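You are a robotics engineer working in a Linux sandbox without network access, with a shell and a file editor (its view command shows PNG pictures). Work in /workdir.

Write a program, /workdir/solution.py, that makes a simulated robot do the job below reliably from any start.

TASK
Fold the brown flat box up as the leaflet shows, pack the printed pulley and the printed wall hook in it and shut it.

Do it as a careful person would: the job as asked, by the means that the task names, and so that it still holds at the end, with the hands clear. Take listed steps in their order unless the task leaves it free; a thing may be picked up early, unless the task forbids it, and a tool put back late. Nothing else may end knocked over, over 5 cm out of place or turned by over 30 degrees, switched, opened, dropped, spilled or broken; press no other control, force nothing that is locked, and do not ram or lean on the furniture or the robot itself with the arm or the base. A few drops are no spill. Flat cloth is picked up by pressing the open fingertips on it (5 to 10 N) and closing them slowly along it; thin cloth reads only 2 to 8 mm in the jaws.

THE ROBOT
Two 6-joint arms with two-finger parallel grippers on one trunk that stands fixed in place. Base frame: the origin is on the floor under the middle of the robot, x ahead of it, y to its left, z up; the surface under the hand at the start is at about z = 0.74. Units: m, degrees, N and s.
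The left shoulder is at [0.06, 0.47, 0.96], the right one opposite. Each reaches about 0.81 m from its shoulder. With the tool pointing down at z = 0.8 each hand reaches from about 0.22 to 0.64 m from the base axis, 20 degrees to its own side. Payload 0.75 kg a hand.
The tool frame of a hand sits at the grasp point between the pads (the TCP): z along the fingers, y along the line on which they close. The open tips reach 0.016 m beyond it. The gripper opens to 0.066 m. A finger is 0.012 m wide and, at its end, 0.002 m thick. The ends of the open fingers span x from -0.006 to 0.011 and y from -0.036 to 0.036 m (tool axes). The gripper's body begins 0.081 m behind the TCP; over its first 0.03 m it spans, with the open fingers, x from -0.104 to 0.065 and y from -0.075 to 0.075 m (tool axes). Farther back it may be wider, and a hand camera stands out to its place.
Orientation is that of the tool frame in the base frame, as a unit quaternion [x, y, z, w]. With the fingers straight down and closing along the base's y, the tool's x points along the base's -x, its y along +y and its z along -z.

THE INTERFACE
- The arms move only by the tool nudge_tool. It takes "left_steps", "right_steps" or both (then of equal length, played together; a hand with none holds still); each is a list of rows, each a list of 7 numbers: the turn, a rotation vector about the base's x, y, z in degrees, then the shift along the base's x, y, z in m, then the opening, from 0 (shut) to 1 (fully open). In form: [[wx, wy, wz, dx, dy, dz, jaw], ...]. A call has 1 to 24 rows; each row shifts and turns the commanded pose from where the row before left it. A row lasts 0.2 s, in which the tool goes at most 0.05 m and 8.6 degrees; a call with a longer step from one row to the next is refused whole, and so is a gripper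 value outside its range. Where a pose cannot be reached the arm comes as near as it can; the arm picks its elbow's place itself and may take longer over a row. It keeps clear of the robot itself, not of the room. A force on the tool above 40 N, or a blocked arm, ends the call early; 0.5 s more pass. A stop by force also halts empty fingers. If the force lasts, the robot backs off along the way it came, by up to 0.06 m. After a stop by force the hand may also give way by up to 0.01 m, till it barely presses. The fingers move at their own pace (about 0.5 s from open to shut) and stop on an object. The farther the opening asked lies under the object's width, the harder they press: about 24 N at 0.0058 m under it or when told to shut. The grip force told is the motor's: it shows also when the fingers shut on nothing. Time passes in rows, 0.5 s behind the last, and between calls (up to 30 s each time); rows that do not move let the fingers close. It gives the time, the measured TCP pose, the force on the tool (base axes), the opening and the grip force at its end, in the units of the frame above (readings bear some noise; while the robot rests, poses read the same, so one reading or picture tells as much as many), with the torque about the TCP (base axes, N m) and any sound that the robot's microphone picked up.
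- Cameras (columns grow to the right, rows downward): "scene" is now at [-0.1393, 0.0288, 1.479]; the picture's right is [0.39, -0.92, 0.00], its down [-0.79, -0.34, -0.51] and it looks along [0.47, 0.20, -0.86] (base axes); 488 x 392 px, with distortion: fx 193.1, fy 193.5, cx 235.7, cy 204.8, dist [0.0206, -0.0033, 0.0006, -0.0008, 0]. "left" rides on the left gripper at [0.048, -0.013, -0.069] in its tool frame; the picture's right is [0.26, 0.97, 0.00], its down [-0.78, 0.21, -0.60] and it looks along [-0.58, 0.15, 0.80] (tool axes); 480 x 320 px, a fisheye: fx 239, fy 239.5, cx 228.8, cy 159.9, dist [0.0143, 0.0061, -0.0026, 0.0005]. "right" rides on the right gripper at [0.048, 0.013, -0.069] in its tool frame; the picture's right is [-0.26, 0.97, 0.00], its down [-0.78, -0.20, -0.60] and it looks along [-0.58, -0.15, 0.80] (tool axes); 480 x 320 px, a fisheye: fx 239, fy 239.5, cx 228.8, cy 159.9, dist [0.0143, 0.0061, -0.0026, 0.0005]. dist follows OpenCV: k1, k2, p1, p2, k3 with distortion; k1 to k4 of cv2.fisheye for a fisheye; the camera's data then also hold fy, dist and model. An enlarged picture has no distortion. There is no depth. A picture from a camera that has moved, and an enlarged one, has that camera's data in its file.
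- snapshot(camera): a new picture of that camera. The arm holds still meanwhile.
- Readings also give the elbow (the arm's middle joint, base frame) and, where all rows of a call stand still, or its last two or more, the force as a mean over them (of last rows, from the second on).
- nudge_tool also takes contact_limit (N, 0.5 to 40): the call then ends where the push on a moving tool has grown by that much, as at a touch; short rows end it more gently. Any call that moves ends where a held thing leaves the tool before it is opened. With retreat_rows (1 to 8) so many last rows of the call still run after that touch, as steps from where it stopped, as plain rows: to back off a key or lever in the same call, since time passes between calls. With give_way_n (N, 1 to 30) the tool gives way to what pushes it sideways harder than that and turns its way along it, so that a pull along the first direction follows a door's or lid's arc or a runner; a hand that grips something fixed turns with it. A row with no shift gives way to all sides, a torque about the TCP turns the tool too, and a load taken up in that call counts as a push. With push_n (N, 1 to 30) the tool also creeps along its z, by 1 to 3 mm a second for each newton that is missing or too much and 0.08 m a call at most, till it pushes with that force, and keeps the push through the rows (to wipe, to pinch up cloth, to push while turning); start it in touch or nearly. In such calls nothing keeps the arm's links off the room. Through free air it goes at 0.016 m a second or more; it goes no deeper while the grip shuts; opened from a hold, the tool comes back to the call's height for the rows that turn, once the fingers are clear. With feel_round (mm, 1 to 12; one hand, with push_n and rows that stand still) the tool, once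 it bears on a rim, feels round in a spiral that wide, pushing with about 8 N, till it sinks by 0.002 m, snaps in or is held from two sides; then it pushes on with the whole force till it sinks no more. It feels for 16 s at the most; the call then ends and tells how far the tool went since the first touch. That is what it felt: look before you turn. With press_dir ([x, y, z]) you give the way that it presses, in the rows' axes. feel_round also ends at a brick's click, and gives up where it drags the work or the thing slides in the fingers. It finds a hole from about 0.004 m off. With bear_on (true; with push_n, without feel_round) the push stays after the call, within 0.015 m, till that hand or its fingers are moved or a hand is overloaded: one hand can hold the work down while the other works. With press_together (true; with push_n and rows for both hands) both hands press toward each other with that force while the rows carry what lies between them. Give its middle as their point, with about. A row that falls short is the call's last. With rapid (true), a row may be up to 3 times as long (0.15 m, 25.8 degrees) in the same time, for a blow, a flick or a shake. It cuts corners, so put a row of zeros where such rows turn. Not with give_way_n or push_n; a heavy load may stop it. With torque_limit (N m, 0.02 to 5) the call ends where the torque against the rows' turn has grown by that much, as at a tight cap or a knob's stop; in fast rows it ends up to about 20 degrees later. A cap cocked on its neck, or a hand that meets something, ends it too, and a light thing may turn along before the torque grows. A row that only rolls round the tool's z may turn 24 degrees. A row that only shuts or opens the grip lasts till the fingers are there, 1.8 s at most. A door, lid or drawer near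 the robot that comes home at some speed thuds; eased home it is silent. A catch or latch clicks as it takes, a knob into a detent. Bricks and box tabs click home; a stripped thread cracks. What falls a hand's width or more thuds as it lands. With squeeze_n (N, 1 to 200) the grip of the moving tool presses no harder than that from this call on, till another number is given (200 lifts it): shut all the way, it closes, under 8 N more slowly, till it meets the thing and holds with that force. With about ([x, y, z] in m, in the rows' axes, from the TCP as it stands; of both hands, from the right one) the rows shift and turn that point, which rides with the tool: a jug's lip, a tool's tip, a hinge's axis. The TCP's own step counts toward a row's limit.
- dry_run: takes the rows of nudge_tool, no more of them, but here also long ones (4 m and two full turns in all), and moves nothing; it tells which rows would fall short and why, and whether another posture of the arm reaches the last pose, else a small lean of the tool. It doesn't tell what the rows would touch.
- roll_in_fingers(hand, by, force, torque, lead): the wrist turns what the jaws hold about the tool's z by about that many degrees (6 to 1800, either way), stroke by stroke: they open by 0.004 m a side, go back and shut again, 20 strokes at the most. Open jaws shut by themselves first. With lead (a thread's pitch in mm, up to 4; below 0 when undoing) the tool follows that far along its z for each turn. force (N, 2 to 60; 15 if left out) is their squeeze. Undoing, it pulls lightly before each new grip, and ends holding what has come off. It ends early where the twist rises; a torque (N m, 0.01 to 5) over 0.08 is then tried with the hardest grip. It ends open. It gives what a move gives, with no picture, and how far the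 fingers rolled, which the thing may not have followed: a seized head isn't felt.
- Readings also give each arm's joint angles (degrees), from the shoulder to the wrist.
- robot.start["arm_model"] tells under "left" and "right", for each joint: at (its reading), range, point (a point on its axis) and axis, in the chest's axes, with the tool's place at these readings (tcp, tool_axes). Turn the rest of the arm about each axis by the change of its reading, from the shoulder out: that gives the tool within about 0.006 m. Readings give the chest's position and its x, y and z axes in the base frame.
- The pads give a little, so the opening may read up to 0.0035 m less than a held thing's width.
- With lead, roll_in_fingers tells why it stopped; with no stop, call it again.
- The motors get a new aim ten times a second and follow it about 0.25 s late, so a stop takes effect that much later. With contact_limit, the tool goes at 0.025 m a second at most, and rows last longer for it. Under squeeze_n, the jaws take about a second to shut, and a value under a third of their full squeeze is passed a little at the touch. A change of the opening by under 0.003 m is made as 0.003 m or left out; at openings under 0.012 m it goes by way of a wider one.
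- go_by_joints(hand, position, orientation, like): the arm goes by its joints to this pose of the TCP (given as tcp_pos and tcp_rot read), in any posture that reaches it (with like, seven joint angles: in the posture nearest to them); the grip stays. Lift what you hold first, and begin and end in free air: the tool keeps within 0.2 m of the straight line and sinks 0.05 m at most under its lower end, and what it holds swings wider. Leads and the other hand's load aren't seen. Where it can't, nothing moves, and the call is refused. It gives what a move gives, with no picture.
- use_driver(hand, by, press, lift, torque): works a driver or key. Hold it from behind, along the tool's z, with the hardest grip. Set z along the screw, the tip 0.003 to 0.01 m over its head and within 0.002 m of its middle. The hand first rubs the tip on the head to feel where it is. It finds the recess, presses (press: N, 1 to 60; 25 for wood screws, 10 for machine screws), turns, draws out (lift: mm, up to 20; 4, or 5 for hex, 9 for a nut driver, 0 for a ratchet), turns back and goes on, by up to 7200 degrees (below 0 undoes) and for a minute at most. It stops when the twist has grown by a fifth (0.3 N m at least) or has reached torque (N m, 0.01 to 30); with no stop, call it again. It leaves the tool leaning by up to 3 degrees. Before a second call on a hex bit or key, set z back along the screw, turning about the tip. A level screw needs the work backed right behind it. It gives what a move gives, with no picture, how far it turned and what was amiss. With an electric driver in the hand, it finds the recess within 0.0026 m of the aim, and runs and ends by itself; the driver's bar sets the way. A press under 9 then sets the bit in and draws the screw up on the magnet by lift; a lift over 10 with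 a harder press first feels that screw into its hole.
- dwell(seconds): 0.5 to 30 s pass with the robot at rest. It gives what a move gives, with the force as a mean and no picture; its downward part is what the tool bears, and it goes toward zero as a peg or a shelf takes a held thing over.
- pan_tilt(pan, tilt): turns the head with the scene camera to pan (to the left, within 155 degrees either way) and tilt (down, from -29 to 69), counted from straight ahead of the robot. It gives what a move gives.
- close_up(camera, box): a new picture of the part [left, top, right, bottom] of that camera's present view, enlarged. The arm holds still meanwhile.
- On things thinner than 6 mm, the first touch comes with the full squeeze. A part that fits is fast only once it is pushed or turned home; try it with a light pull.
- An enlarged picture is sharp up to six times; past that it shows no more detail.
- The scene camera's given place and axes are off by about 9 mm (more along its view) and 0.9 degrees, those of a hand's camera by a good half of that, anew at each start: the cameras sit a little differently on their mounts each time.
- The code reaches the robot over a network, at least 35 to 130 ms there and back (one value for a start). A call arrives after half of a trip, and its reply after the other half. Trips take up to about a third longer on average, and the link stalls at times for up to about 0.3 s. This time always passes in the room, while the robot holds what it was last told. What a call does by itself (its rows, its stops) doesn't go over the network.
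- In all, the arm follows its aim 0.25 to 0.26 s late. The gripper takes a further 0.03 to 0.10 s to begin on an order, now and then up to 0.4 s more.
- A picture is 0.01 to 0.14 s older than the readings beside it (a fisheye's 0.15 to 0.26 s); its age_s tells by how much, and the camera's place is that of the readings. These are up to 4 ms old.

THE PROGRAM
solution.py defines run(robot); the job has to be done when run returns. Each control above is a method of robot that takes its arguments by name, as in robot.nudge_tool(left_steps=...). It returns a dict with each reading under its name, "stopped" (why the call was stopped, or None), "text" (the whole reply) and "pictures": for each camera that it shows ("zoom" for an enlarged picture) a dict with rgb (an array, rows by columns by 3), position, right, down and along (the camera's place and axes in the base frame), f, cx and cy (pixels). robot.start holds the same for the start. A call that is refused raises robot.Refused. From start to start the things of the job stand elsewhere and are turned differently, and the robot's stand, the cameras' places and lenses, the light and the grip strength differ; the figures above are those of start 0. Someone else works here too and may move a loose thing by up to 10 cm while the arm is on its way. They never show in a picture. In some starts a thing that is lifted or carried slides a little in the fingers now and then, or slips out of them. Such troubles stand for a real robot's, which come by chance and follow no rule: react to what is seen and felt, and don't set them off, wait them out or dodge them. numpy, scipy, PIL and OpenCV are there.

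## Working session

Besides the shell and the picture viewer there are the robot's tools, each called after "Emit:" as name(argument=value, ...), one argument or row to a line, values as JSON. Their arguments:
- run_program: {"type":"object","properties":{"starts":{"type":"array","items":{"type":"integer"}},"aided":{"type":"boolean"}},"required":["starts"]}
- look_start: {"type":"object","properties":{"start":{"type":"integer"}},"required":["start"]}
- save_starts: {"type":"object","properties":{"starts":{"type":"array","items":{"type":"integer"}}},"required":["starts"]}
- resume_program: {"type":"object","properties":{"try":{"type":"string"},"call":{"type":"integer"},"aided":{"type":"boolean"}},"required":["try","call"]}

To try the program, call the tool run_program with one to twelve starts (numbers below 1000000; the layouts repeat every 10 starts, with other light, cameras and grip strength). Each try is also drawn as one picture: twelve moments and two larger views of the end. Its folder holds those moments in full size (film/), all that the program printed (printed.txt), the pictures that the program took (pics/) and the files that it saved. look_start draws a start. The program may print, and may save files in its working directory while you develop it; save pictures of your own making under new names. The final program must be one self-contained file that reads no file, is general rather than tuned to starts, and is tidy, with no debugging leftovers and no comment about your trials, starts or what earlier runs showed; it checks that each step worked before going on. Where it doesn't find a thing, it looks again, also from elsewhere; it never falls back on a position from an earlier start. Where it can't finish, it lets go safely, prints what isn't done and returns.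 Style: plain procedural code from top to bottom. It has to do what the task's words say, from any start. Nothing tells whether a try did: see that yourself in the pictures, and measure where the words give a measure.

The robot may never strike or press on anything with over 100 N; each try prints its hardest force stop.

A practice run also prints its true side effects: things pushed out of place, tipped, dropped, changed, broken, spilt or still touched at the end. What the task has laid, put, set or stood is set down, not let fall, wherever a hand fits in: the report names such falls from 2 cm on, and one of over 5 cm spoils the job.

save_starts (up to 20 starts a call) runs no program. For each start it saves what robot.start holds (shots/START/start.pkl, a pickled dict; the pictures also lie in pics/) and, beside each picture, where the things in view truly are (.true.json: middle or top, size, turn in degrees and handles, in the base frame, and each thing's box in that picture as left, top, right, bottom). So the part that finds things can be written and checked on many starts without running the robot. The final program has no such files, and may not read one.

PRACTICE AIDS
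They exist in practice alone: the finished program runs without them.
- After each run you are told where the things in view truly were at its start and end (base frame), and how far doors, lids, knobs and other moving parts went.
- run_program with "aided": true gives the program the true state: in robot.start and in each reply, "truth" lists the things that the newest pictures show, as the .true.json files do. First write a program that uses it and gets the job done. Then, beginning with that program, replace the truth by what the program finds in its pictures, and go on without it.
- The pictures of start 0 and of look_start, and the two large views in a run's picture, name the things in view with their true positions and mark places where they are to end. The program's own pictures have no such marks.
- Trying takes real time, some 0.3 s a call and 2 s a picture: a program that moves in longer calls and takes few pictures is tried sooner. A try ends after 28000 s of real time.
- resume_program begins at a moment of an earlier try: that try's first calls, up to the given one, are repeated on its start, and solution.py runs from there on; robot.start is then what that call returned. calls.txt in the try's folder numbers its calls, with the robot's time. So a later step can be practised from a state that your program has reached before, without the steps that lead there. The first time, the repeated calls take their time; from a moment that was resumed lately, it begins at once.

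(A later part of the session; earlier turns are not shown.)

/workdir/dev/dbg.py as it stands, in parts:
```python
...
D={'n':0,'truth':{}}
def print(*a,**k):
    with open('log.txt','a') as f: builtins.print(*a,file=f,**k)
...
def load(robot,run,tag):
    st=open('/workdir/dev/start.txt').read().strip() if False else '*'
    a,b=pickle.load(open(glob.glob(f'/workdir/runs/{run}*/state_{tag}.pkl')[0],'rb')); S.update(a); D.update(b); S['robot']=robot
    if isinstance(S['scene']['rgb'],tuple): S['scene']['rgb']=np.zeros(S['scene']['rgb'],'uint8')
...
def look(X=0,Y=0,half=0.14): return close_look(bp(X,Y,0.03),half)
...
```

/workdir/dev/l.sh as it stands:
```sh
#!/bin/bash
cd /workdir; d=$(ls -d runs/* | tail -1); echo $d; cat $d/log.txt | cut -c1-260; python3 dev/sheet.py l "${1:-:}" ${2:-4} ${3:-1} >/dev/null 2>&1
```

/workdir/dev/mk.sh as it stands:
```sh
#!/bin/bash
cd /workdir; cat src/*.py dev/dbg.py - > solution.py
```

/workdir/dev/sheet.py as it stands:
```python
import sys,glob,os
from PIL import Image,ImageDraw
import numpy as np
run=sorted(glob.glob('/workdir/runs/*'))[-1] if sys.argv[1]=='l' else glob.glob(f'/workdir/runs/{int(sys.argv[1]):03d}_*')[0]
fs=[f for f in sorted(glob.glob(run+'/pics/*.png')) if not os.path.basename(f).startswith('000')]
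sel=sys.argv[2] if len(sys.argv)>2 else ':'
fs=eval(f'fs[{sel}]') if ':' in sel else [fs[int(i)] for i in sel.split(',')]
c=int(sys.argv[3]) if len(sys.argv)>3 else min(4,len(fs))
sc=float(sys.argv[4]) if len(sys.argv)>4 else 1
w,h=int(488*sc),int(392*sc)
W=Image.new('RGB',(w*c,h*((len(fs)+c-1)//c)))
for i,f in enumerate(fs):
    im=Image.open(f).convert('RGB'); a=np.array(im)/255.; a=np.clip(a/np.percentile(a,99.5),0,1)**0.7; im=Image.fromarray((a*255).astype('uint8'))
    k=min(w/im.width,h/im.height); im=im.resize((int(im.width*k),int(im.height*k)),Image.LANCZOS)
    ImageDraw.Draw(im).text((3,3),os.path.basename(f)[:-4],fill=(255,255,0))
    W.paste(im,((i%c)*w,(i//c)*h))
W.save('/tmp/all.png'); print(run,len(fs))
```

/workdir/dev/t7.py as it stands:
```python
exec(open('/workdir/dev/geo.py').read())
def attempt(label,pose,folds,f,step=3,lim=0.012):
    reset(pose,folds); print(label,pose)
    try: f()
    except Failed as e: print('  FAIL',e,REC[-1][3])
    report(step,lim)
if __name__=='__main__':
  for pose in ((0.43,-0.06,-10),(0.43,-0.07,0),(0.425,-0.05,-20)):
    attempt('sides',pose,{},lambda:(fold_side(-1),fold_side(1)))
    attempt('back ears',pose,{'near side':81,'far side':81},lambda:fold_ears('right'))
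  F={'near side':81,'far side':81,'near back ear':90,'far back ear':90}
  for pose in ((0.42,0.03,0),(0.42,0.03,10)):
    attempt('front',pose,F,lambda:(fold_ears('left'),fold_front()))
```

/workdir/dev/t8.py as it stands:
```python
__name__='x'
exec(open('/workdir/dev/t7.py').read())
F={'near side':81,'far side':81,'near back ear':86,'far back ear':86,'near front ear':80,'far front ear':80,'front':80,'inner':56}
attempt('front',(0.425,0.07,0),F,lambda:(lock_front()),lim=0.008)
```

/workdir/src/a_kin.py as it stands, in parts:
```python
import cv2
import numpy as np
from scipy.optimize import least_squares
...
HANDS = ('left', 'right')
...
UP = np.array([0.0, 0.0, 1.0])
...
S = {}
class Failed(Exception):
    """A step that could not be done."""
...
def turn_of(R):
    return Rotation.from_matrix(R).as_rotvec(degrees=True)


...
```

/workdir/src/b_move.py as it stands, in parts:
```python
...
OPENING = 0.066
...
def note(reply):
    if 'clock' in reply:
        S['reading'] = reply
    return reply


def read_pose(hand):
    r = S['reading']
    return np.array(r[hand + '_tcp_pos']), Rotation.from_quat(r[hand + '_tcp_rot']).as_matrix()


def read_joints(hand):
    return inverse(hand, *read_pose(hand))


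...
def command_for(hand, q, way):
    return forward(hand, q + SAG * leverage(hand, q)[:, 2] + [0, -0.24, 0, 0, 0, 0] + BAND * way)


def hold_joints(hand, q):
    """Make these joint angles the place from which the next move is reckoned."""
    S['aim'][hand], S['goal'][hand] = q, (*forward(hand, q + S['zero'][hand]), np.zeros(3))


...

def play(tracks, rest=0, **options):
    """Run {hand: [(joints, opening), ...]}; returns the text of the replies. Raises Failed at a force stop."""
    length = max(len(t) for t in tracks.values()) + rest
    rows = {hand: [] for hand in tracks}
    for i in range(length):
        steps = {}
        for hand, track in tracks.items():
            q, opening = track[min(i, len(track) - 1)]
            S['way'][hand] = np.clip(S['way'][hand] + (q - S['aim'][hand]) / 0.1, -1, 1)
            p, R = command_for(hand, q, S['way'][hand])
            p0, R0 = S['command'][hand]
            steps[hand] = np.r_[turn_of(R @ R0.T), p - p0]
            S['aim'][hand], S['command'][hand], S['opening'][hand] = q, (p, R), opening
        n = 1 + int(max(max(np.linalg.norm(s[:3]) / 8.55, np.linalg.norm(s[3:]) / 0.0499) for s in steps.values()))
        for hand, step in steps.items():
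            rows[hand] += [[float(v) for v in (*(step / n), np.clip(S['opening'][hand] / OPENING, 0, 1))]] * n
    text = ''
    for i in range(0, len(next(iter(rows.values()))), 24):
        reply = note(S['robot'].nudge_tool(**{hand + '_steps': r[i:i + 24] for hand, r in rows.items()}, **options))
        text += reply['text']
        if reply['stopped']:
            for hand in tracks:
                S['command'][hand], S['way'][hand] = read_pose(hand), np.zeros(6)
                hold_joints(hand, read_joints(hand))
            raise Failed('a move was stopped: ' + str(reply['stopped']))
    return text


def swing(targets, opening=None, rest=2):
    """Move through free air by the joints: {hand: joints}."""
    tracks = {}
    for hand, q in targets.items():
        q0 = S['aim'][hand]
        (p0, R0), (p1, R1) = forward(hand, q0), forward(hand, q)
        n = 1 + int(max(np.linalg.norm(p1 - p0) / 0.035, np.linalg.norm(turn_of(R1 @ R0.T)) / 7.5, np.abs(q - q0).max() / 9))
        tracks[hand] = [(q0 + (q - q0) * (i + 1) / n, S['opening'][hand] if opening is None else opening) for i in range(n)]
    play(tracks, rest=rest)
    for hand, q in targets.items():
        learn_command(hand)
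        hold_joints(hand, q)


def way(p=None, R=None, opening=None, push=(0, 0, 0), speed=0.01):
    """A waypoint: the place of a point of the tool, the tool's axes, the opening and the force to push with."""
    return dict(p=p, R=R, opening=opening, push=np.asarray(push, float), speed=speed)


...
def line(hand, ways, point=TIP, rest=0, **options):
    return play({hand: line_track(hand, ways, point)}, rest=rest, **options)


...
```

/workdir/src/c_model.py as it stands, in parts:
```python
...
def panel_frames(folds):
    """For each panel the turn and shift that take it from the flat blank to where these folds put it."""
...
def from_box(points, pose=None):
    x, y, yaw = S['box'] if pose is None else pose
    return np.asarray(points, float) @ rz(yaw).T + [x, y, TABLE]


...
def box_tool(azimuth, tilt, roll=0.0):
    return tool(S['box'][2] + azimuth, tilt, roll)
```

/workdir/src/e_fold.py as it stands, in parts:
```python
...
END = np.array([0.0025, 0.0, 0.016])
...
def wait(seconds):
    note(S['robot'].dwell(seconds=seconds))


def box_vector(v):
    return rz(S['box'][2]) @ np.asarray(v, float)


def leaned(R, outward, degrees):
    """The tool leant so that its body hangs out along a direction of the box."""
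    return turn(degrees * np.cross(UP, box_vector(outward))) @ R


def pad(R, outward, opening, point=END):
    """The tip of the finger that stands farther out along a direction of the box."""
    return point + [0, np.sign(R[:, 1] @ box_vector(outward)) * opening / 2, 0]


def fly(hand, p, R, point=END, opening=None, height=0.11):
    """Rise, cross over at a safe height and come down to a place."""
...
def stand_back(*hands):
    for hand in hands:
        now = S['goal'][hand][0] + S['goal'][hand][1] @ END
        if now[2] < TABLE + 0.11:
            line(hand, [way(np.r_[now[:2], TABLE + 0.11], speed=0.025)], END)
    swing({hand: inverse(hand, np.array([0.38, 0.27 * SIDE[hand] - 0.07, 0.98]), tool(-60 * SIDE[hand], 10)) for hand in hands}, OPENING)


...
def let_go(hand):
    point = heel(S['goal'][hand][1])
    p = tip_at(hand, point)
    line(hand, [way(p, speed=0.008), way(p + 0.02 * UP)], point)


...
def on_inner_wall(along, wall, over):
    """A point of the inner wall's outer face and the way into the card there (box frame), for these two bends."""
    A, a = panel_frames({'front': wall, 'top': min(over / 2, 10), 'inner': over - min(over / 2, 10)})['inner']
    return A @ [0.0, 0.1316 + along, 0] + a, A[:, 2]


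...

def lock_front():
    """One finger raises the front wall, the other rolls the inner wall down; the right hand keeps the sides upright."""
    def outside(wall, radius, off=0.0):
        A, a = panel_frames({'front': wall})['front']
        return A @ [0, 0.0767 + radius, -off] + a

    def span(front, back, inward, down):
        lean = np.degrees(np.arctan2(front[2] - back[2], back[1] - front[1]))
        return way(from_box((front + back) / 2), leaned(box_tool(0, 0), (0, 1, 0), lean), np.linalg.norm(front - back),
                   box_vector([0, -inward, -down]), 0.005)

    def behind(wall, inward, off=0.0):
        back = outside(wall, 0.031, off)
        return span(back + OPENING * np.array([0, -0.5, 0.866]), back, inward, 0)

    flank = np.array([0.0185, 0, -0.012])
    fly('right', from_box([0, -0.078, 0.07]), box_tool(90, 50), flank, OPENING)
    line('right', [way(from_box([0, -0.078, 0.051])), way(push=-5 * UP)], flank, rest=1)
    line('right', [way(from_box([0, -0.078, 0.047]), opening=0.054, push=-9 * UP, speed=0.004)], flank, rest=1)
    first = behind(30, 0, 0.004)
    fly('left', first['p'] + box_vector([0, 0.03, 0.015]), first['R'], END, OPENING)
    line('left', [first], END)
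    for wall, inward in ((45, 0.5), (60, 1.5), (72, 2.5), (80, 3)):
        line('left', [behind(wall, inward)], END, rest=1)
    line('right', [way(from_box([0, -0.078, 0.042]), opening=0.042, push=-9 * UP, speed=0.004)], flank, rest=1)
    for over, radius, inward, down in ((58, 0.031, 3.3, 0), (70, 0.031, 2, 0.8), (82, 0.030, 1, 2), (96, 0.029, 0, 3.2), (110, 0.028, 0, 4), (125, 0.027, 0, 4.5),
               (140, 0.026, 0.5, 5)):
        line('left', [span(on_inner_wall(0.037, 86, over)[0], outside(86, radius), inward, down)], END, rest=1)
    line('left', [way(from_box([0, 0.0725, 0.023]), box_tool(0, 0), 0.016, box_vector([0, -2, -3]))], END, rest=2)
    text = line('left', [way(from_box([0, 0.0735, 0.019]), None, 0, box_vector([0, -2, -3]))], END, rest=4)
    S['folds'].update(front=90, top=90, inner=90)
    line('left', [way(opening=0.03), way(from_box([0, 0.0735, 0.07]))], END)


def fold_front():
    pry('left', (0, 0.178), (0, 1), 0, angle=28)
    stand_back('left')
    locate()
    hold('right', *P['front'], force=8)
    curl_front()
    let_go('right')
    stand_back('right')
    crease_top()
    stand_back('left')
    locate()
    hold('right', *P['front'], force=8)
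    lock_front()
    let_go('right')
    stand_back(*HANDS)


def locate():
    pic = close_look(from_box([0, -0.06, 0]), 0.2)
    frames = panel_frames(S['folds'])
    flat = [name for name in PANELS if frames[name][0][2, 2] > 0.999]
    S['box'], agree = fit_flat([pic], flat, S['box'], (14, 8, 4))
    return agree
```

View /tmp/all.png

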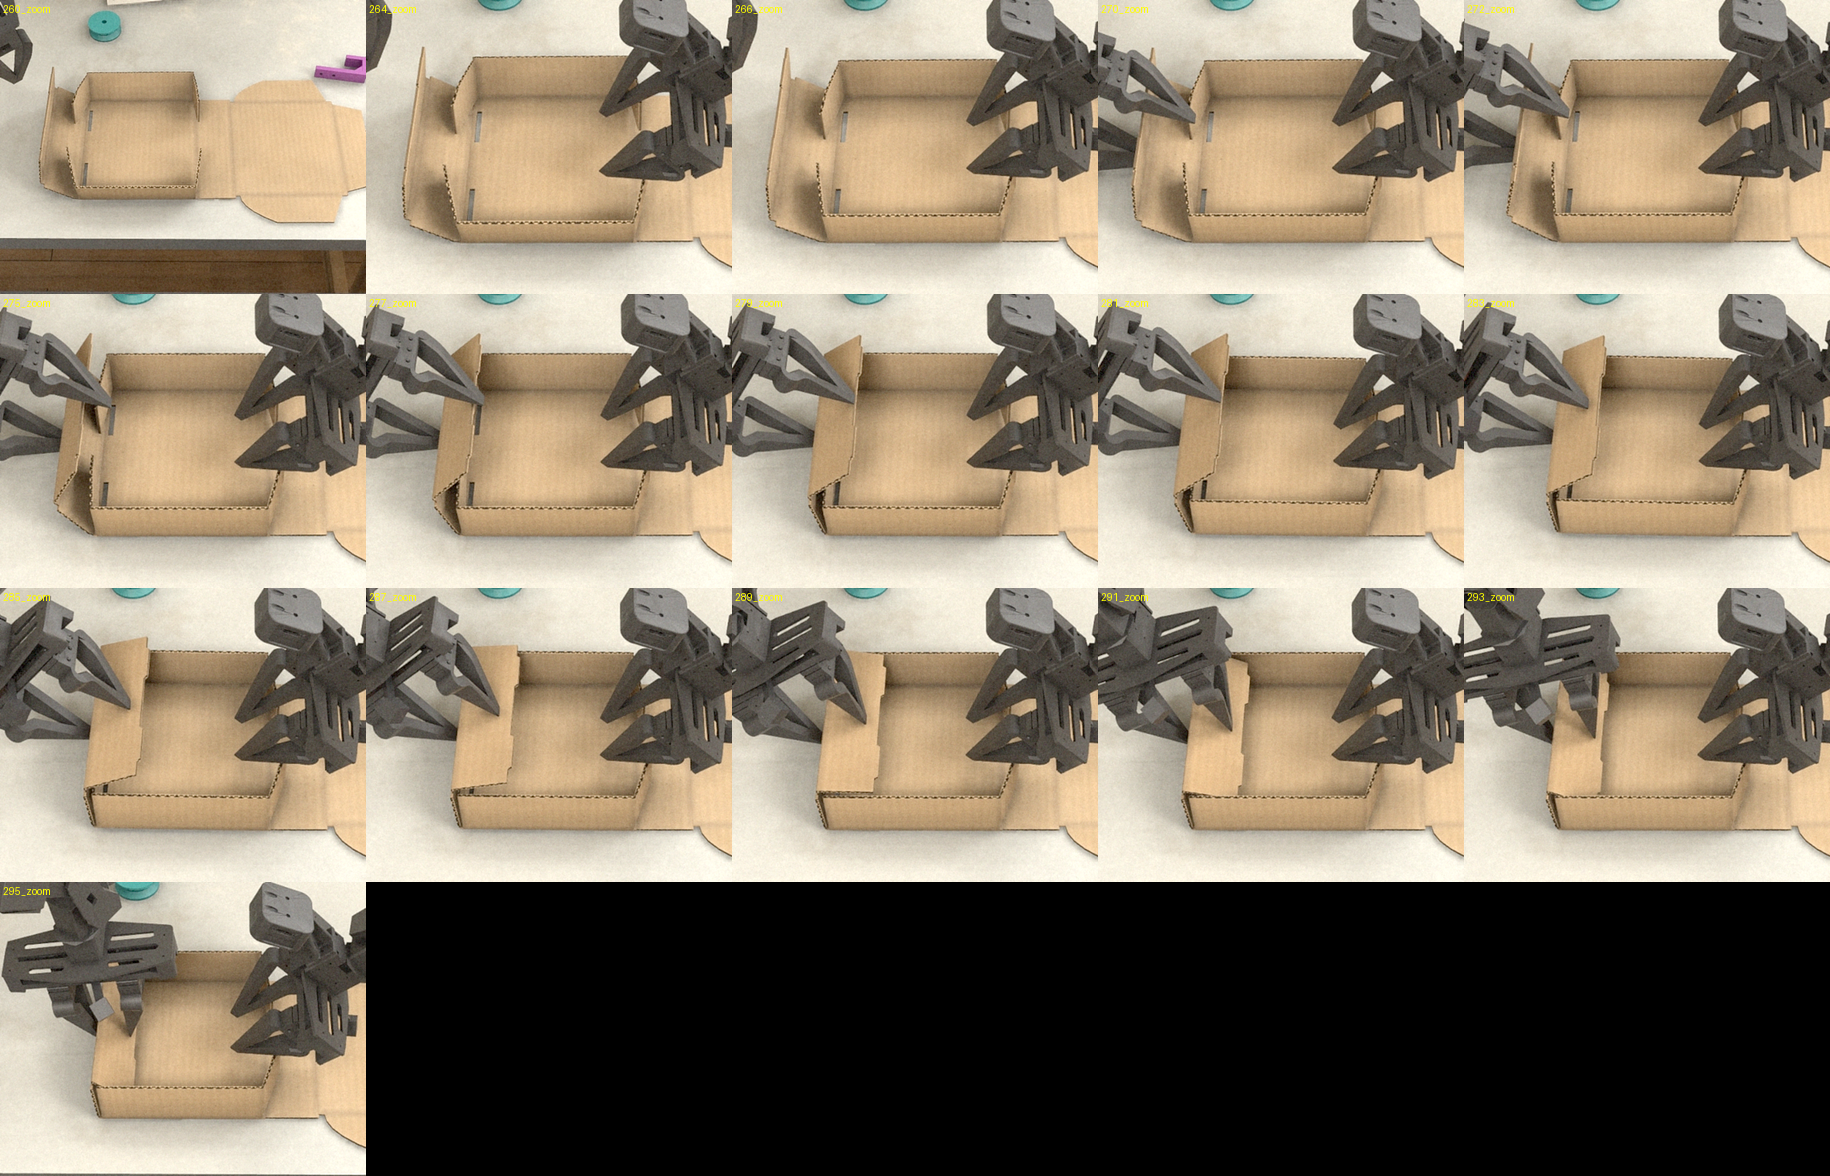

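```bash
cd /workdir; python3 - <<'EOF'
s=open('src/b_move.py').read()
a=s.index('def play('); b=s.index('def swing(')
s=s[:a]+'''def rows_to(targets):
    """The rows that take each hand's command to {hand: (joints, opening)}."""
    steps = {}
    for hand, (q, opening) in targets.items():
        S['way'][hand] = np.clip(S['way'][hand] + (q - S['aim'][hand]) / 0.1, -1, 1)
        p, R = command_for(hand, q, S['way'][hand])
        p0, R0 = S['command'][hand]
        steps[hand] = np.r_[turn_of(R @ R0.T), p - p0]
        S['aim'][hand], S['command'][hand], S['opening'][hand] = q, (p, R), opening
    n = 1 + int(max(max(np.linalg.norm(s[:3]) / 8.55, np.linalg.norm(s[3:]) / 0.0499) for s in steps.values()))
    return [{hand: [float(v) for v in (*(step / n), np.clip(S['opening'][hand] / OPENING, 0, 1))] for hand, step in steps.items()}] * n


def play(tracks, rest=0, **options):
    """Run {hand: [(joints, opening), ...]} and return the replies' text. A stop by force raises Failed."""
    length = max(len(track) for track in tracks.values()) + rest
    text, i, rows = '', 0, []
    while i < length or rows:
        while i < length and len(rows) < 24:
            rows += [(i, row) for row in rows_to({hand: track[min(i, len(track) - 1)] for hand, track in tracks.items()})]
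            i += 1
        reply = note(S['robot'].nudge_tool(**{hand + '_steps': [row[hand] for _, row in rows[:24]] for hand in tracks}, **options))
        text += reply['text']
        if not reply['stopped']:
            rows = rows[24:]
            continue
        for hand in tracks:
            S['command'][hand], S['way'][hand], S['aim'][hand] = read_pose(hand), np.zeros(6), read_joints(hand)
        slipped = re.search(r'row (\\d+).*left the tool', reply['stopped'])
        if not slipped:
            for hand in tracks:
                hold_joints(hand, read_joints(hand))
            raise Failed('a move was stopped: ' + reply['stopped'])
        i, rows = rows[min(int(slipped.group(1)), len(rows)) - 1][0], []
    return text


'''+s[b:]
open('src/b_move.py','w').write(s)
s=open('src/a_kin.py').read()
s=s.replace('import cv2\n','import re\n\nimport cv2\n')
open('src/a_kin.py','w').write(s)
s=open('src/e_fold.py').read()
s=s.replace("back, inward, 0)","back, inward, inward)").replace("(58, 0.031, 3.3, 0), (70, 0.031, 2, 0.8), (82, 0.030, 1, 2), (96, 0.029, 0, 3.2), (110, 0.028, 0, 4), (125, 0.027, 0, 4.5),\n               (140, 0.026, 0.5, 5)","(58, 0.031, 3, 2), (70, 0.031, 2, 2), (82, 0.030, 1.5, 2), (96, 0.029, 1, 2.5), (110, 0.028, 1, 3), (125, 0.027, 1, 3),\n               (140, 0.026, 1, 3)")
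open('src/e_fold.py','w').write(s)
EOF
dev/mk.sh <<'EOF'
def run(robot):
    load(robot,'029_start6',212)
    try:
        D['film']=['lock_front']; D['at']=(0,0.05,0.1)
        lock_front()
        line('right',[way(opening=0.055,speed=0.004)],END)
        let_go('right'); stand_back(*HANDS)
        locate(); wait(10); locate()
    except Failed as e: print('FAILED',e); look()
EOF
```

```text
(no output)
```

Emit:
resume_program(
  try="029_start6",
  call=212,
  aided=true,
)

```text
start 6: the program ran to its end; ended at 504 s after 48 calls; force stops 0; side effects: none; picture: runs/032_start6/film.png
truly, at the start (base frame, m): brown flat box middle [0.434, 0.014, 0.741], turned 170.0 degrees; printed pulley middle [0.653, 0.134, 0.749], turned 99.0 degrees; brown flat box inside top [0.434, 0.012, 0.743], turned 170.0 degrees; printed wall hook middle [0.566, -0.216, 0.749], turned -100.0 degrees; brown flat box lid middle [0.4, -0.18, 0.741], turned to 0.0 degrees (shut 90.0, open 0.0); brown flat box lid flap middle [0.384, -0.269, 0.741], turned to 0.0 degrees (shut 90.0, open 0.0); brown flat box right lid wing middle [0.306, -0.166, 0.741], turned to 0.0 degrees (shut 90.0, open 0.0); planet gear middle [0.385, 0.695, 0.752], turned 101.0 degrees; brown flat box left lid wing middle [0.494, -0.199, 0.741], turned to 0.0 degrees (shut 90.0, open 0.0); brown flat box back wall middle [0.417, -0.086, 0.741], turned to -0.0 degrees (shut 90.0, open 0.0); planet gear middle [0.41, 0.772, 0.752], turned 112.0 degrees; brown flat box right back ear middle [0.313, -0.067, 0.741], turned to 0.0 degrees (shut 90.0, open 0.0); brown flat box left back ear middle [0.521, -0.103, 0.741], turned to 0.0 degrees (shut 90.0, open 0.0); sun gear middle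 [0.385, 0.535, 0.769], turned -83.0 degrees; brown flat box right side middle [0.33, 0.032, 0.741], turned to -0.0 degrees (shut 90.0, open 0.0); ring gear middle [0.56, 0.715, 0.748], turned -90.0 degrees
truly, at the end (base frame, m): brown flat box middle [0.428, 0.062, 0.742], turned -180.0 degrees; printed pulley middle [0.653, 0.134, 0.749], turned 99.0 degrees; brown flat box inside top [0.428, 0.061, 0.743], turned -180.0 degrees; printed wall hook middle [0.566, -0.216, 0.749], turned -100.0 degrees; brown flat box inner wall middle [0.428, 0.167, 0.802], turned to 64.9 degrees (shut 90.0, open 0.0); brown flat box wall top middle [0.428, 0.175, 0.778], turned to 4.8 degrees (shut 90.0, open 0.0); brown flat box right front ear middle [0.371, 0.141, 0.77], turned to 78.1 degrees (shut 90.0, open 0.0); brown flat box front wall middle [0.428, 0.156, 0.759], turned to 44.9 degrees (shut 90.0, open 0.0); brown flat box left front ear middle [0.486, 0.142, 0.77], turned to 76.7 degrees (shut 90.0, open 0.0); brown flat box right side middle [0.343, 0.062, 0.765], turned to 81.1 degrees (shut 90.0, open 0.0); brown flat box lid flap middle [0.429, -0.225, 0.742], turned to 0.8 degrees (shut 90.0, open 0.0); folded teal t-shirt middle [0.392, -0.515, 0.771], turned -89.0 degrees; pin cap middle [0.375, 0.345, 0.746], turned 90.0 degrees; folded teal t-shirt middle [0.395, -0.511, 0.75], turned -91.0 degrees; brown flat box left side middle [0.514, 0.063, 0.765], turned to 79.6 degrees (shut 90.0, open 0.0); gear crank middle [0.445, 0.372, 0.754], turned -90.0 degrees
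truly, parts that move: brown flat box lid turns from 90 (shut) to 0 (open) degrees: 0 at the start, -0.1 to 7 on the way, 6.8 at the end; brown flat box lid flap turns from 90 (shut) to 0 (open) degrees: 0 at the start, 0 to 0.8 on the way, 0.8 at the end; brown flat box right lid wing turns from 90 (shut) to 0 (open) degrees: 0 at the start, 0 to 0.8 on the way, 0.7 at the end; brown flat box left lid wing turns from 90 (shut) to 0 (open) degrees: 0 at the start, 0 to 0.4 on the way, 0.4 at the end; brown flat box back wall turns from 90 (shut) to 0 (open) degrees: -0 at the start, -0 to 14.8 on the way, 7.9 at the end; brown flat box right back ear turns from 90 (shut) to 0 (open) degrees: 0 at the start, 0 to 87.3 on the way, 68.3 at the end; brown flat box left back ear turns from 90 (shut) to 0 (open) degrees: 0 at the start, 0 to 86.1 on the way, 68.9 at the end; brown flat box right side turns from 90 (shut) to 0 (open) degrees: -0 at the start, -0 to 92 on the way, 81.1 at the end
```

```bash
cd /workdir; dev/l.sh "-8:" 4 0.9
```

```text
runs/032_start6
215 lock_front:17 r [-1 -78 48] e [-1 0 -3] F [3 2 11] g65/0 box [3 2 1] -0/0 bN=81
217 lock_front:18 r [-1 -79 42] e [-1 -1 -5] F [-5 -4 17] g51/0 box [3 2 1] -0/0 sN=85 sF=83 fN=79 bN=78 bF=79
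221 lock_front:21 l [1 90 41] e [1 1 0] F [-8 5 7] g66/0 box [3 2 1] -0/0
223 lock_front:23 l [0 84 47] e [0 0 -4] F [-2 2 -9] g66/0 box [3 2 2] -0/0 fN=81 fF=79 F=42
225 lock_front:23 l [-0 79 51] e [-0 2 -5] F [-2 3 -8] g66/0 box [3 2 2] -0/0 fN=84 fF=83 F=55
227 lock_front:23 l [-1 74 53] e [-1 2 -6] F [1 5 -10] g66/0 box [3 2 1] -0/0 fN=86 fF=85 F=65
229 lock_front:23 l [-0 69 53] e [-0 2 -7] F [-4 6 -5] g66/0 box [3 2 1] -0/0 fF=87 F=74
231 lock_front:24 r [-2 -80 36] e [-2 -2 -6] F [-8 -9 20] g41/0 box [2 1 2] -0/0 sN=92 sF=91 fN=89 fF=89
233 lock_front:27 l [1 69 48] e [1 4 -7] F [-2 6 -3] g58/7 box [3 -5 2] -0/1 bN=85 bF=85 F=60 I=78
235 lock_front:27 l [1 67 46] e [1 4 -7] F [-2 7 -2] g54/6 box [3 -5 3] -0/1 T=6 I=86
237 lock_front:27 l [1 65 42] e [1 3 -6] F [1 5 -2] g51/5 box [3 -5 3] -0/1 I=92
239 lock_front:27 l [1 66 36] e [1 4 -7] F [2 3 -2] g46/3 box [3 -6 2] -0/0 T=9 I=100
241 lock_front:27 l [1 66 32] e [1 4 -7] F [-10 10 5] g42/7 box [3 -6 2] -0/0 I=109
243 lock_front:27 l [1 65 31] e [1 1 -3] F [-13 13 7] g41/20 box [3 -6 2] -0/1 fF=115 bN=87 F=63 T=3 I=117
245 lock_front:27 l [1 64 29] e [1 -2 -0] F [-10 10 6] g41/22 box [3 -6 3] -0/1 fF=120 F=68 T=5 I=113
247 lock_front:28 l [1 64 28] e [1 -8 5] F [-10 9 10] g42/22 box [3 -6 2] -0/0 fF=123 F=71 T=8 I=109
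249 lock_front:29 l [1 64 28] e [1 -10 9] F [1 -4 16] g42/22 box [3 -6 1] -0/0
251 lock_front:31 l [-1 72 65] e [-1 -2 -5] F [2 -4 -12] g42/22 box [2 1 21] -0/15 fF=88 F=53 I=113 B=15
253 run:0 r [0 -46 34] e [0 1 -3] F [6 2 -8] g55/0 box [2 5 23] -0/14 sN=88 sF=88 fN=87 bN=74 bF=73 F=58 I=110 B=10 L=4
258 located [0.424 0.061 0.201] 53 box [4 1 2] -0/0 sN=81 sF=80 fN=78 fF=77 bN=68 bF=69 F=45 T=5 I=65 B=8 L=7 t=493
260 located [0.425 0.061 0.145] 57 box [3 1 2] -0/0 sN=81 sF=80 fN=78 fF=77 bN=68 bF=69 F=45 T=5 I=65 B=8 L=7 t=504
```

View /tmp/all.png

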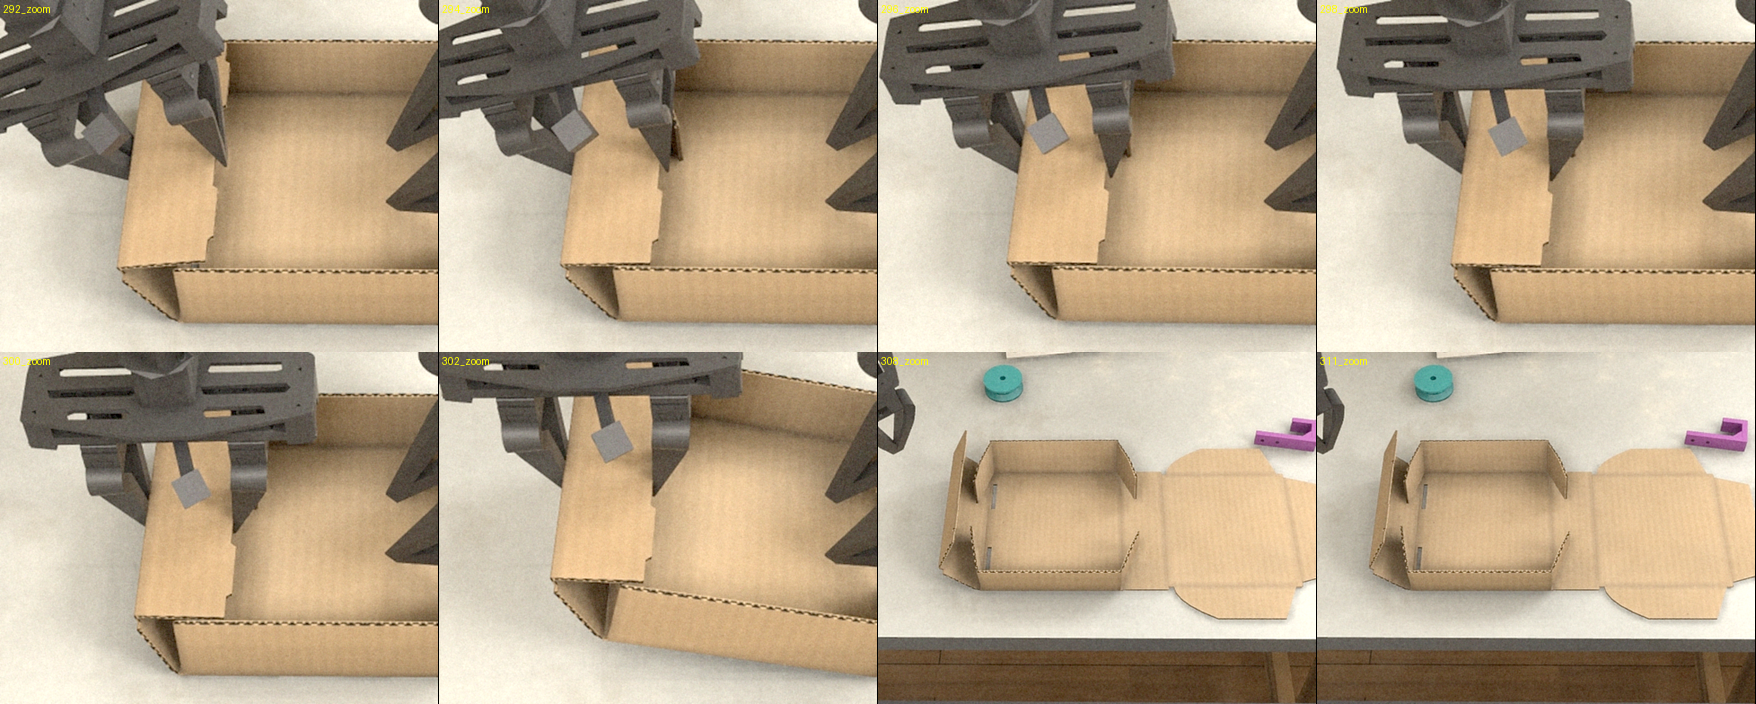

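```bash
cd /workdir; python3 - <<'EOF'
s=open('src/e_fold.py').read()
a=s.index('def lock_front():'); b=s.index('def fold_front():')
s=s[:a]+'''def lock_front():
    """The right hand draws both sides upright by the back ears; the left one rolls the inner wall down till its tabs click."""
    def span(wall, over, outside, height, inward=0.0, down=0.0):
        front, back = on_inner_wall(0.035, wall, over)[0], np.array([0, 0.0767 + outside, height])
        lean = np.degrees(np.arctan2(front[2] - back[2], back[1] - front[1]))
        return way(from_box((front + back) / 2), leaned(box_tool(0, 0), (0, 1, 0), lean), np.linalg.norm(front - back),
                   box_vector([0, -inward, -down]), 0.005)

    flank = np.array([0.0185, 0, -0.012])
    fly('right', from_box([0, -0.077, 0.07]), box_tool(90, 60), flank, OPENING)
    line('right', [way(from_box([0, -0.077, 0.049])), way(push=-5 * UP)], flank, rest=1)
    line('right', [way(from_box([0, -0.075, 0.043]), opening=0.054, push=-8 * UP, speed=0.004)], flank, rest=1)
    first = span(30, 52, 0.088, 0.045)
    fly('left', first['p'], first['R'], END, first['opening'])
    line('left', [span(45, 70, 0.060, 0.046, 0.5), span(58, 80, 0.038, 0.040, 1, 0.5), span(68, 84, 0.022, 0.034, 1, 1)], END)
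    line('right', [way(from_box([0, -0.074, 0.038]), opening=0.042, push=-8 * UP, speed=0.004)], flank, rest=1)
    for w in ((80, 88, 0.011, 0.031, 1, 1.5), (87, 96, 0.005, 0.030, 1, 2), (88, 110, 0.003, 0.029, 1, 2.5),
              (88, 125, 0.003, 0.027, 1, 2.5), (88, 140, 0.002, 0.026, 1, 2.5)):
        line('left', [span(*w)], END)
    line('left', [way(from_box([0, 0.0715, 0.023]), box_tool(0, 0), 0.016, box_vector([0, -1, -2]), 0.004)], END, rest=2)
    text = line('left', [way(from_box([0, 0.0735, 0.019]), None, 0, box_vector([0, -1, -3]), 0.004)], END, rest=4)
    S['folds'].update(front=90, top=90, inner=90)
    line('left', [way(opening=0.03), way(from_box([0, 0.0735, 0.07]))], END)


'''+s[b:]
open('src/e_fold.py','w').write(s)
EOF
dev/mk.sh <<'EOF'
def run(robot):
    load(robot,'029_start6',212)
    try:
        D['film']=['lock_front']; D['at']=(0,0.05,0.1)
        lock_front()
        line('right',[way(opening=0.055,speed=0.004)],END)
        let_go('right'); stand_back(*HANDS)
        locate(); wait(10); locate()
    except Failed as e: print('FAILED',e); look()
EOF
python3 dev/t8.py
```

```text
front (0.425, 0.07, 0)
  l lock_front:13 rfing -3 fing+1 near back ear 27
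  l lock_front:14 rfing -3 fing+1 near back ear 39
  l lock_front:18 rfing -4 fing+1 near back ear 54
  l lock_front:19 rfing -4 fing+1 near back ear 69
  l lock_front:20 lbox 6 cam inner 75 | rfing -4 fing+1 near back ear 75
  l lock_front:22 rfing -4 fing+1 near back ear 78
rows 85
```

Emit:
resume_program(
  try="029_start6",
  call=212,
  aided=true,
)

```text
start 6: the program ran to its end; ended at 500 s after 37 calls; force stops 0; side effects: none; picture: runs/033_start6/film.png
truly, at the start (base frame, m): brown flat box middle [0.434, 0.014, 0.741], turned 170.0 degrees; printed pulley middle [0.653, 0.134, 0.749], turned 99.0 degrees; brown flat box inside top [0.434, 0.012, 0.743], turned 170.0 degrees; printed wall hook middle [0.566, -0.216, 0.749], turned -100.0 degrees; brown flat box lid middle [0.4, -0.18, 0.741], turned to 0.0 degrees (shut 90.0, open 0.0); brown flat box lid flap middle [0.384, -0.269, 0.741], turned to 0.0 degrees (shut 90.0, open 0.0); brown flat box right lid wing middle [0.306, -0.166, 0.741], turned to 0.0 degrees (shut 90.0, open 0.0); planet gear middle [0.385, 0.695, 0.752], turned 101.0 degrees; brown flat box left lid wing middle [0.494, -0.199, 0.741], turned to 0.0 degrees (shut 90.0, open 0.0); brown flat box back wall middle [0.417, -0.086, 0.741], turned to -0.0 degrees (shut 90.0, open 0.0); planet gear middle [0.41, 0.772, 0.752], turned 112.0 degrees; brown flat box right back ear middle [0.313, -0.067, 0.741], turned to 0.0 degrees (shut 90.0, open 0.0); brown flat box left back ear middle [0.521, -0.103, 0.741], turned to 0.0 degrees (shut 90.0, open 0.0); sun gear middle [0.385, 0.535, 0.769], turned -83.0 degrees; brown flat box right side middle [0.33, 0.032, 0.741], turned to -0.0 degrees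 (shut 90.0, open 0.0); ring gear middle [0.56, 0.715, 0.748], turned -90.0 degrees
truly, at the end (base frame, m): brown flat box middle [0.43, 0.072, 0.742], turned -180.0 degrees; printed pulley middle [0.653, 0.134, 0.749], turned 99.0 degrees; brown flat box inside top [0.43, 0.07, 0.743], turned -180.0 degrees; printed wall hook middle [0.566, -0.216, 0.749], turned -100.0 degrees; brown flat box inner wall middle [0.43, 0.165, 0.801], turned to 78.5 degrees (shut 90.0, open 0.0); brown flat box wall top middle [0.43, 0.181, 0.782], turned to 6.7 degrees (shut 90.0, open 0.0); brown flat box right front ear middle [0.373, 0.15, 0.77], turned to 80.3 degrees (shut 90.0, open 0.0); brown flat box front wall middle [0.43, 0.164, 0.76], turned to 51.2 degrees (shut 90.0, open 0.0); brown flat box left front ear middle [0.487, 0.151, 0.77], turned to 79.0 degrees (shut 90.0, open 0.0); brown flat box right side middle [0.345, 0.072, 0.765], turned to 81.1 degrees (shut 90.0, open 0.0); pin cap middle [0.375, 0.345, 0.746], turned 90.0 degrees; brown flat box left side middle [0.516, 0.073, 0.765], turned to 79.5 degrees (shut 90.0, open 0.0); brown flat box lid flap middle [0.432, -0.215, 0.742], turned to 0.5 degrees (shut 90.0, open 0.0); folded teal t-shirt middle [0.392, -0.515, 0.771], turned -89.0 degrees; brown flat box right back ear middle [0.372, -0.006, 0.769], turned to 79.1 degrees (shut 90.0, open 0.0); gear crank middle [0.445, 0.372, 0.754], turned -90.0 degrees
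truly, parts that move: brown flat box lid turns from 90 (shut) to 0 (open) degrees: 0 at the start, -0.1 to 4 on the way, 3.9 at the end; brown flat box lid flap turns from 90 (shut) to 0 (open) degrees: 0 at the start, 0 to 0.5 on the way, 0.5 at the end; brown flat box right lid wing turns from 90 (shut) to 0 (open) degrees: 0 at the start, 0 to 0.8 on the way, 0.7 at the end; brown flat box left lid wing turns from 90 (shut) to 0 (open) degrees: 0 at the start, 0 to 0.4 on the way, 0.4 at the end; brown flat box back wall turns from 90 (shut) to 0 (open) degrees: -0 at the start, -0 to 11.2 on the way, 4.7 at the end; brown flat box right back ear turns from 90 (shut) to 0 (open) degrees: 0 at the start, 0 to 90.8 on the way, 79.1 at the end; brown flat box left back ear turns from 90 (shut) to 0 (open) degrees: 0 at the start, 0 to 90.8 on the way, 83.7 at the end; brown flat box right side turns from 90 (shut) to 0 (open) degrees: -0 at the start, -0 to 92 on the way, 81.1 at the end
```

```bash
cd /workdir; dev/l.sh "-8:" 4 0.9
```

```text
runs/033_start6
215 lock_front:10 r [-1 -77 48] e [-1 0 -1] F [1 -1 13] g64/0 box [3 2 1] -0/0
217 lock_front:11 r [-0 -73 43] e [-0 2 -0] F [-11 -9 19] g52/0 box [3 2 1] -0/0 sN=85 sF=83 fN=79 bN=86 bF=87
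221 lock_front:14 l [1 82 51] e [1 -0 -1] F [-10 5 7] g49/0 box [3 2 1] -0/0 fN=87 fF=86 F=72 T=7 I=72
223 lock_front:15 r [-0 -73 37] e [-0 1 -1] F [-12 -10 22] g41/0 box [3 2 1] -0/0 sN=92 sF=91 fN=89 fF=89
225 lock_front:18 l [1 70 45] e [1 1 -2] F [-6 5 2] g49/0 box [3 2 1] -0/0 F=81 T=9 I=80
227 lock_front:18 l [1 63 41] e [1 1 -2] F [-7 6 2] g46/0 box [3 2 1] -0/0 F=88 I=87
229 lock_front:18 l [2 61 37] e [2 -0 -1] F [-11 8 6] g40/1 box [3 2 1] -0/0 bN=88 T=11 I=96
231 lock_front:18 l [2 63 33] e [2 -0 0] F [-11 9 7] g34/0 box [3 2 1] -0/0 F=90 T=13 I=109
   ! 233 ['stopped in row 3 (left hand): the held thing left the tool; the commanded pose is now the measured one']
234 lock_front:18 l [2 66 28] e [2 0 -1] F [9 -5 3] g26/1 box [3 2 1] -0/0 bF=89 I=126
236 lock_front:19 l [2 68 31] e [2 -3 8] F [-11 10 3] g18/6 box [3 1 4] -0/2 bN=91 bF=91 T=15 I=138 B=2
238 lock_front:20 l [1 70 27] e [1 -4 8] F [-0 -1 10] g16/18 box [3 1 1] 1/0 bN=83 bF=89 T=21 I=136 B=0
240 lock_front:22 l [3 72 75] e [3 -2 5] F [1 -2 -11] g30/2 box [5 11 20] -0/13 sN=90 bN=80 bF=84 F=76 T=10 I=113 B=11 L=2
242 run:0 r [7 -31 65] e [7 11 27] F [-2 -0 -8] g56/0 box [5 9 22] 1/11 sN=88 sF=88 I=110 B=7 L=4
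247 located [0.427 0.071 0.263] 58 box [3 1 2] -0/0 sN=81 sF=80 fN=80 fF=79 bN=79 bF=84 F=51 T=7 I=78 B=5 L=4 t=489
249 located [0.427 0.071 0.239] 50 box [3 1 2] -0/0 sN=81 sF=80 fN=80 fF=79 bN=79 bF=84 F=51 T=7 I=78 B=5 L=4 t=500
```

View /tmp/all.png

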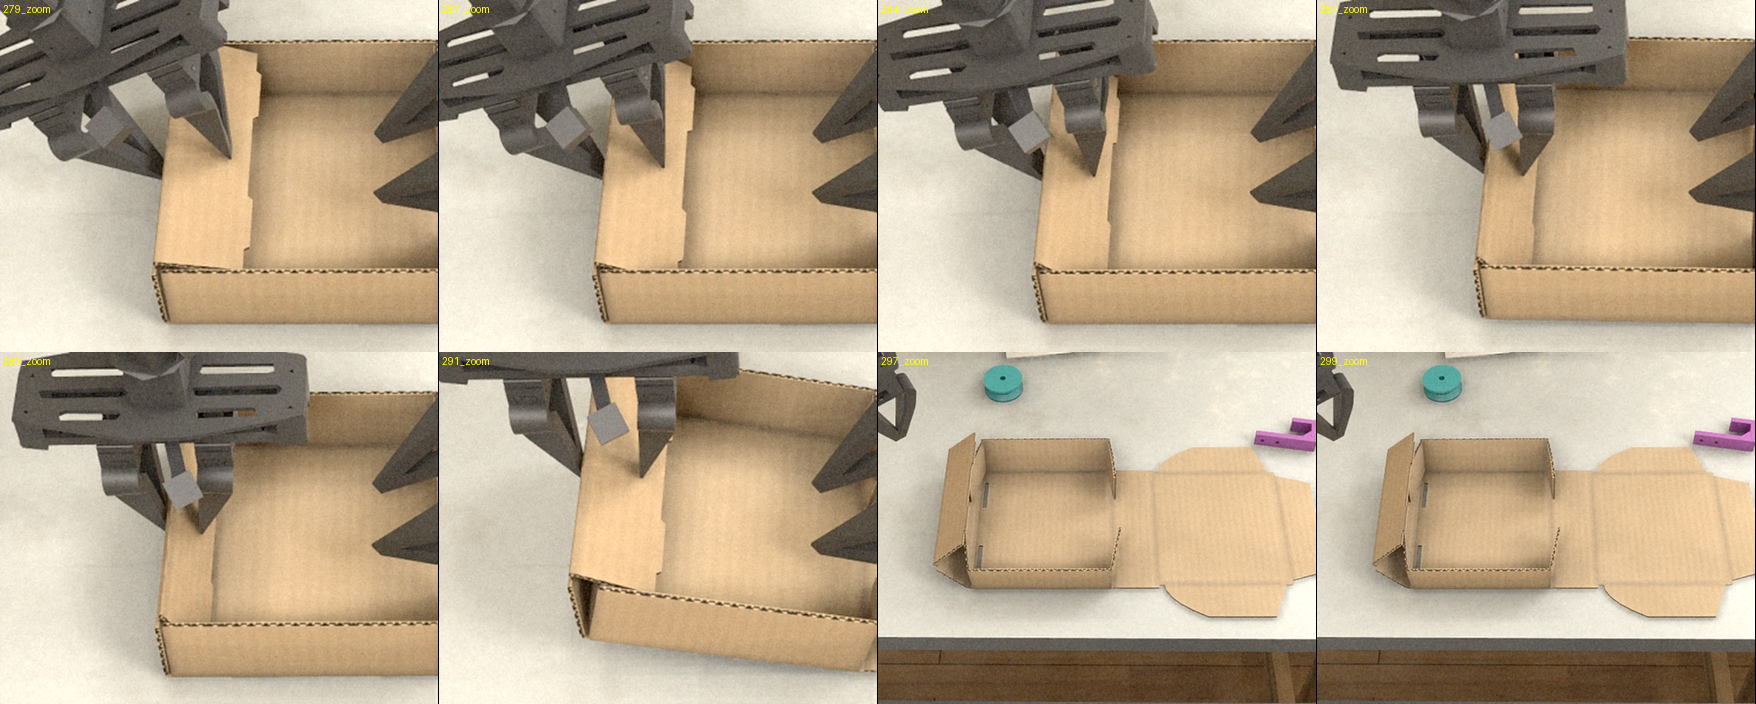

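```bash
cd /workdir; python3 - <<'EOF'
s=open('src/e_fold.py').read()
s=s.replace("""    A, a = panel_frames({'front': wall, 'top': min(over / 2, 10), 'inner': over - min(over / 2, 10)})['inner']""",
"""    inner = max(min(over / 2, 10), over - 90)
    A, a = panel_frames({'front': wall, 'top': over - inner, 'inner': inner})['inner']""")
s=s.replace("""    for w in ((80, 88, 0.011, 0.031, 1, 1.5), (87, 96, 0.005, 0.030, 1, 2), (88, 110, 0.003, 0.029, 1, 2.5),
              (88, 125, 0.003, 0.027, 1, 2.5), (88, 140, 0.002, 0.026, 1, 2.5)):""","""    for w in ((80, 84, 0.011, 0.027, 1, 1), (88, 92, 0.005, 0.025, 1, 2), (90, 110, 0.003, 0.023, 1, 6), (90, 125, 0.003, 0.022, 1, 5),
              (90, 140, 0.003, 0.020, 1, 3), (90, 155, 0.002, 0.018, 1, 2)):""")
s=s.replace("way(from_box([0, 0.0715, 0.023]), box_tool(0, 0), 0.016,","way(from_box([0, 0.0722, 0.016]), box_tool(0, 0), 0.012,").replace("way(from_box([0, 0.0735, 0.019]), None, 0,","way(from_box([0, 0.0735, 0.015]), None, 0,")
s=s.replace("""    line('left', [way(opening=0.03), way(from_box([0, 0.0735, 0.07]))], END)""","""    line('left', [way(opening=0.03)], END)
    line('left', [way(opening=OPENING), way(from_box([0, 0.0735, 0.07]))], END)""")
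open('src/e_fold.py','w').write(s)
EOF
dev/mk.sh <<'EOF'
def brk():
    def at(along, wall, over, force=0.0, down=0.0):
        p, normal = on_inner_wall(along, wall, over)
        return way(from_box(p), push=force * box_vector(normal)-down*UP, speed=0.006)
    R = leaned(box_tool(0, 0), (0, 1, 0), 35)
    tip = pad(R, (0, 1, 0), OPENING)
    line('left',[at(0.036,50,15,0.5),at(0.036,70,18,1),at(0.036,88,20,1.5)],tip)
    for w in ((92,30,3,0),(93,45,4,0),(93,60,3,0),(93,75,2,0)):
        line('left',[at(0.036,*w)],tip)
    wait(8)
    line('left',[at(0.036,80,60),at(0.036,65,50),at(0.036,50,40),at(0.04,35,35)],tip)
def run(robot):
    load(robot,'028_start6',202)
    try:
        D['film']=['lock_front','brk']; D['at']=(0,0.05,0.1)
        brk()
        let_go('right'); stand_back(*HANDS); locate()
        lock_front()
        line('right',[way(opening=0.055,speed=0.004)],END)
        let_go('right'); stand_back(*HANDS)
        locate()
    except Failed as e: print('FAILED',e); look()
EOF
```

```text
(no output)
```

Emit:
resume_program(
  try="028_start6",
  call=202,
  aided=true,
)

```text
start 6: the program ran to its end; ended at 490 s after 57 calls; force stops 0; side effects: none; picture: runs/034_start6/film.png
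truly, at the start (base frame, m): brown flat box middle [0.434, 0.014, 0.741], turned 170.0 degrees; printed pulley middle [0.653, 0.134, 0.749], turned 99.0 degrees; brown flat box inside top [0.434, 0.012, 0.743], turned 170.0 degrees; printed wall hook middle [0.566, -0.216, 0.749], turned -100.0 degrees; brown flat box lid middle [0.4, -0.18, 0.741], turned to 0.0 degrees (shut 90.0, open 0.0); brown flat box lid flap middle [0.384, -0.269, 0.741], turned to 0.0 degrees (shut 90.0, open 0.0); brown flat box right lid wing middle [0.306, -0.166, 0.741], turned to 0.0 degrees (shut 90.0, open 0.0); planet gear middle [0.385, 0.695, 0.752], turned 101.0 degrees; brown flat box left lid wing middle [0.494, -0.199, 0.741], turned to 0.0 degrees (shut 90.0, open 0.0); brown flat box back wall middle [0.417, -0.086, 0.741], turned to -0.0 degrees (shut 90.0, open 0.0); planet gear middle [0.41, 0.772, 0.752], turned 112.0 degrees; brown flat box right back ear middle [0.313, -0.067, 0.741], turned to 0.0 degrees (shut 90.0, open 0.0); brown flat box left back ear middle [0.521, -0.103, 0.741], turned to 0.0 degrees (shut 90.0, open 0.0); sun gear middle [0.385, 0.535, 0.769], turned -83.0 degrees; brown flat box right side middle [0.33, 0.032, 0.741], turned to -0.0 degrees (shut 90.0, open 0.0); ring gear middle [0.56, 0.715, 0.748], turned -90.0 degrees
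truly, at the end (base frame, m): brown flat box middle [0.433, 0.076, 0.741], turned 179.0 degrees; printed pulley middle [0.653, 0.134, 0.749], turned 99.0 degrees; brown flat box inside top [0.433, 0.075, 0.743], turned 179.0 degrees; printed wall hook middle [0.566, -0.216, 0.749], turned -100.0 degrees; brown flat box inner wall middle [0.435, 0.159, 0.798], turned to 58.8 degrees (shut 90.0, open 0.0); brown flat box wall top middle [0.435, 0.181, 0.784], turned to 40.9 degrees (shut 90.0, open 0.0); brown flat box right front ear middle [0.378, 0.155, 0.77], turned to 81.1 degrees (shut 90.0, open 0.0); brown flat box front wall middle [0.435, 0.167, 0.761], turned to 54.0 degrees (shut 90.0, open 0.0); brown flat box left front ear middle [0.492, 0.153, 0.77], turned to 80.0 degrees (shut 90.0, open 0.0); brown flat box right side middle [0.348, 0.078, 0.765], turned to 81.1 degrees (shut 90.0, open 0.0); brown flat box left side middle [0.519, 0.074, 0.765], turned to 79.4 degrees (shut 90.0, open 0.0); brown flat box right back ear middle [0.371, -0.003, 0.769], turned to 74.5 degrees (shut 90.0, open 0.0); brown flat box lid flap middle [0.426, -0.211, 0.742], turned to 0.4 degrees (shut 90.0, open 0.0); folded teal t-shirt middle [0.392, -0.515, 0.771], turned -89.0 degrees; gear crank middle [0.445, 0.372, 0.754], turned -90.0 degrees; folded teal t-shirt middle [0.395, -0.511, 0.75], turned -91.0 degrees
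truly, parts that move: brown flat box lid turns from 90 (shut) to 0 (open) degrees: 0 at the start, -0.1 to 0 on the way, -0 at the end; brown flat box lid flap turns from 90 (shut) to 0 (open) degrees: 0 at the start, 0 to 0.5 on the way, 0.4 at the end; brown flat box right lid wing turns from 90 (shut) to 0 (open) degrees: 0 at the start, 0 to 0.7 on the way, 0.7 at the end; brown flat box left lid wing turns from 90 (shut) to 0 (open) degrees: 0 at the start, 0 to 0.4 on the way, 0.4 at the end; brown flat box back wall turns from 90 (shut) to 0 (open) degrees: -0 at the start, -0 to 0.1 on the way, 0 at the end; brown flat box right back ear turns from 90 (shut) to 0 (open) degrees: 0 at the start, 0 to 94 on the way, 74.5 at the end; brown flat box left back ear turns from 90 (shut) to 0 (open) degrees: 0 at the start, 0 to 89.4 on the way, 78.1 at the end; brown flat box right side turns from 90 (shut) to 0 (open) degrees: -0 at the start, -0 to 92 on the way, 81.1 at the end
```

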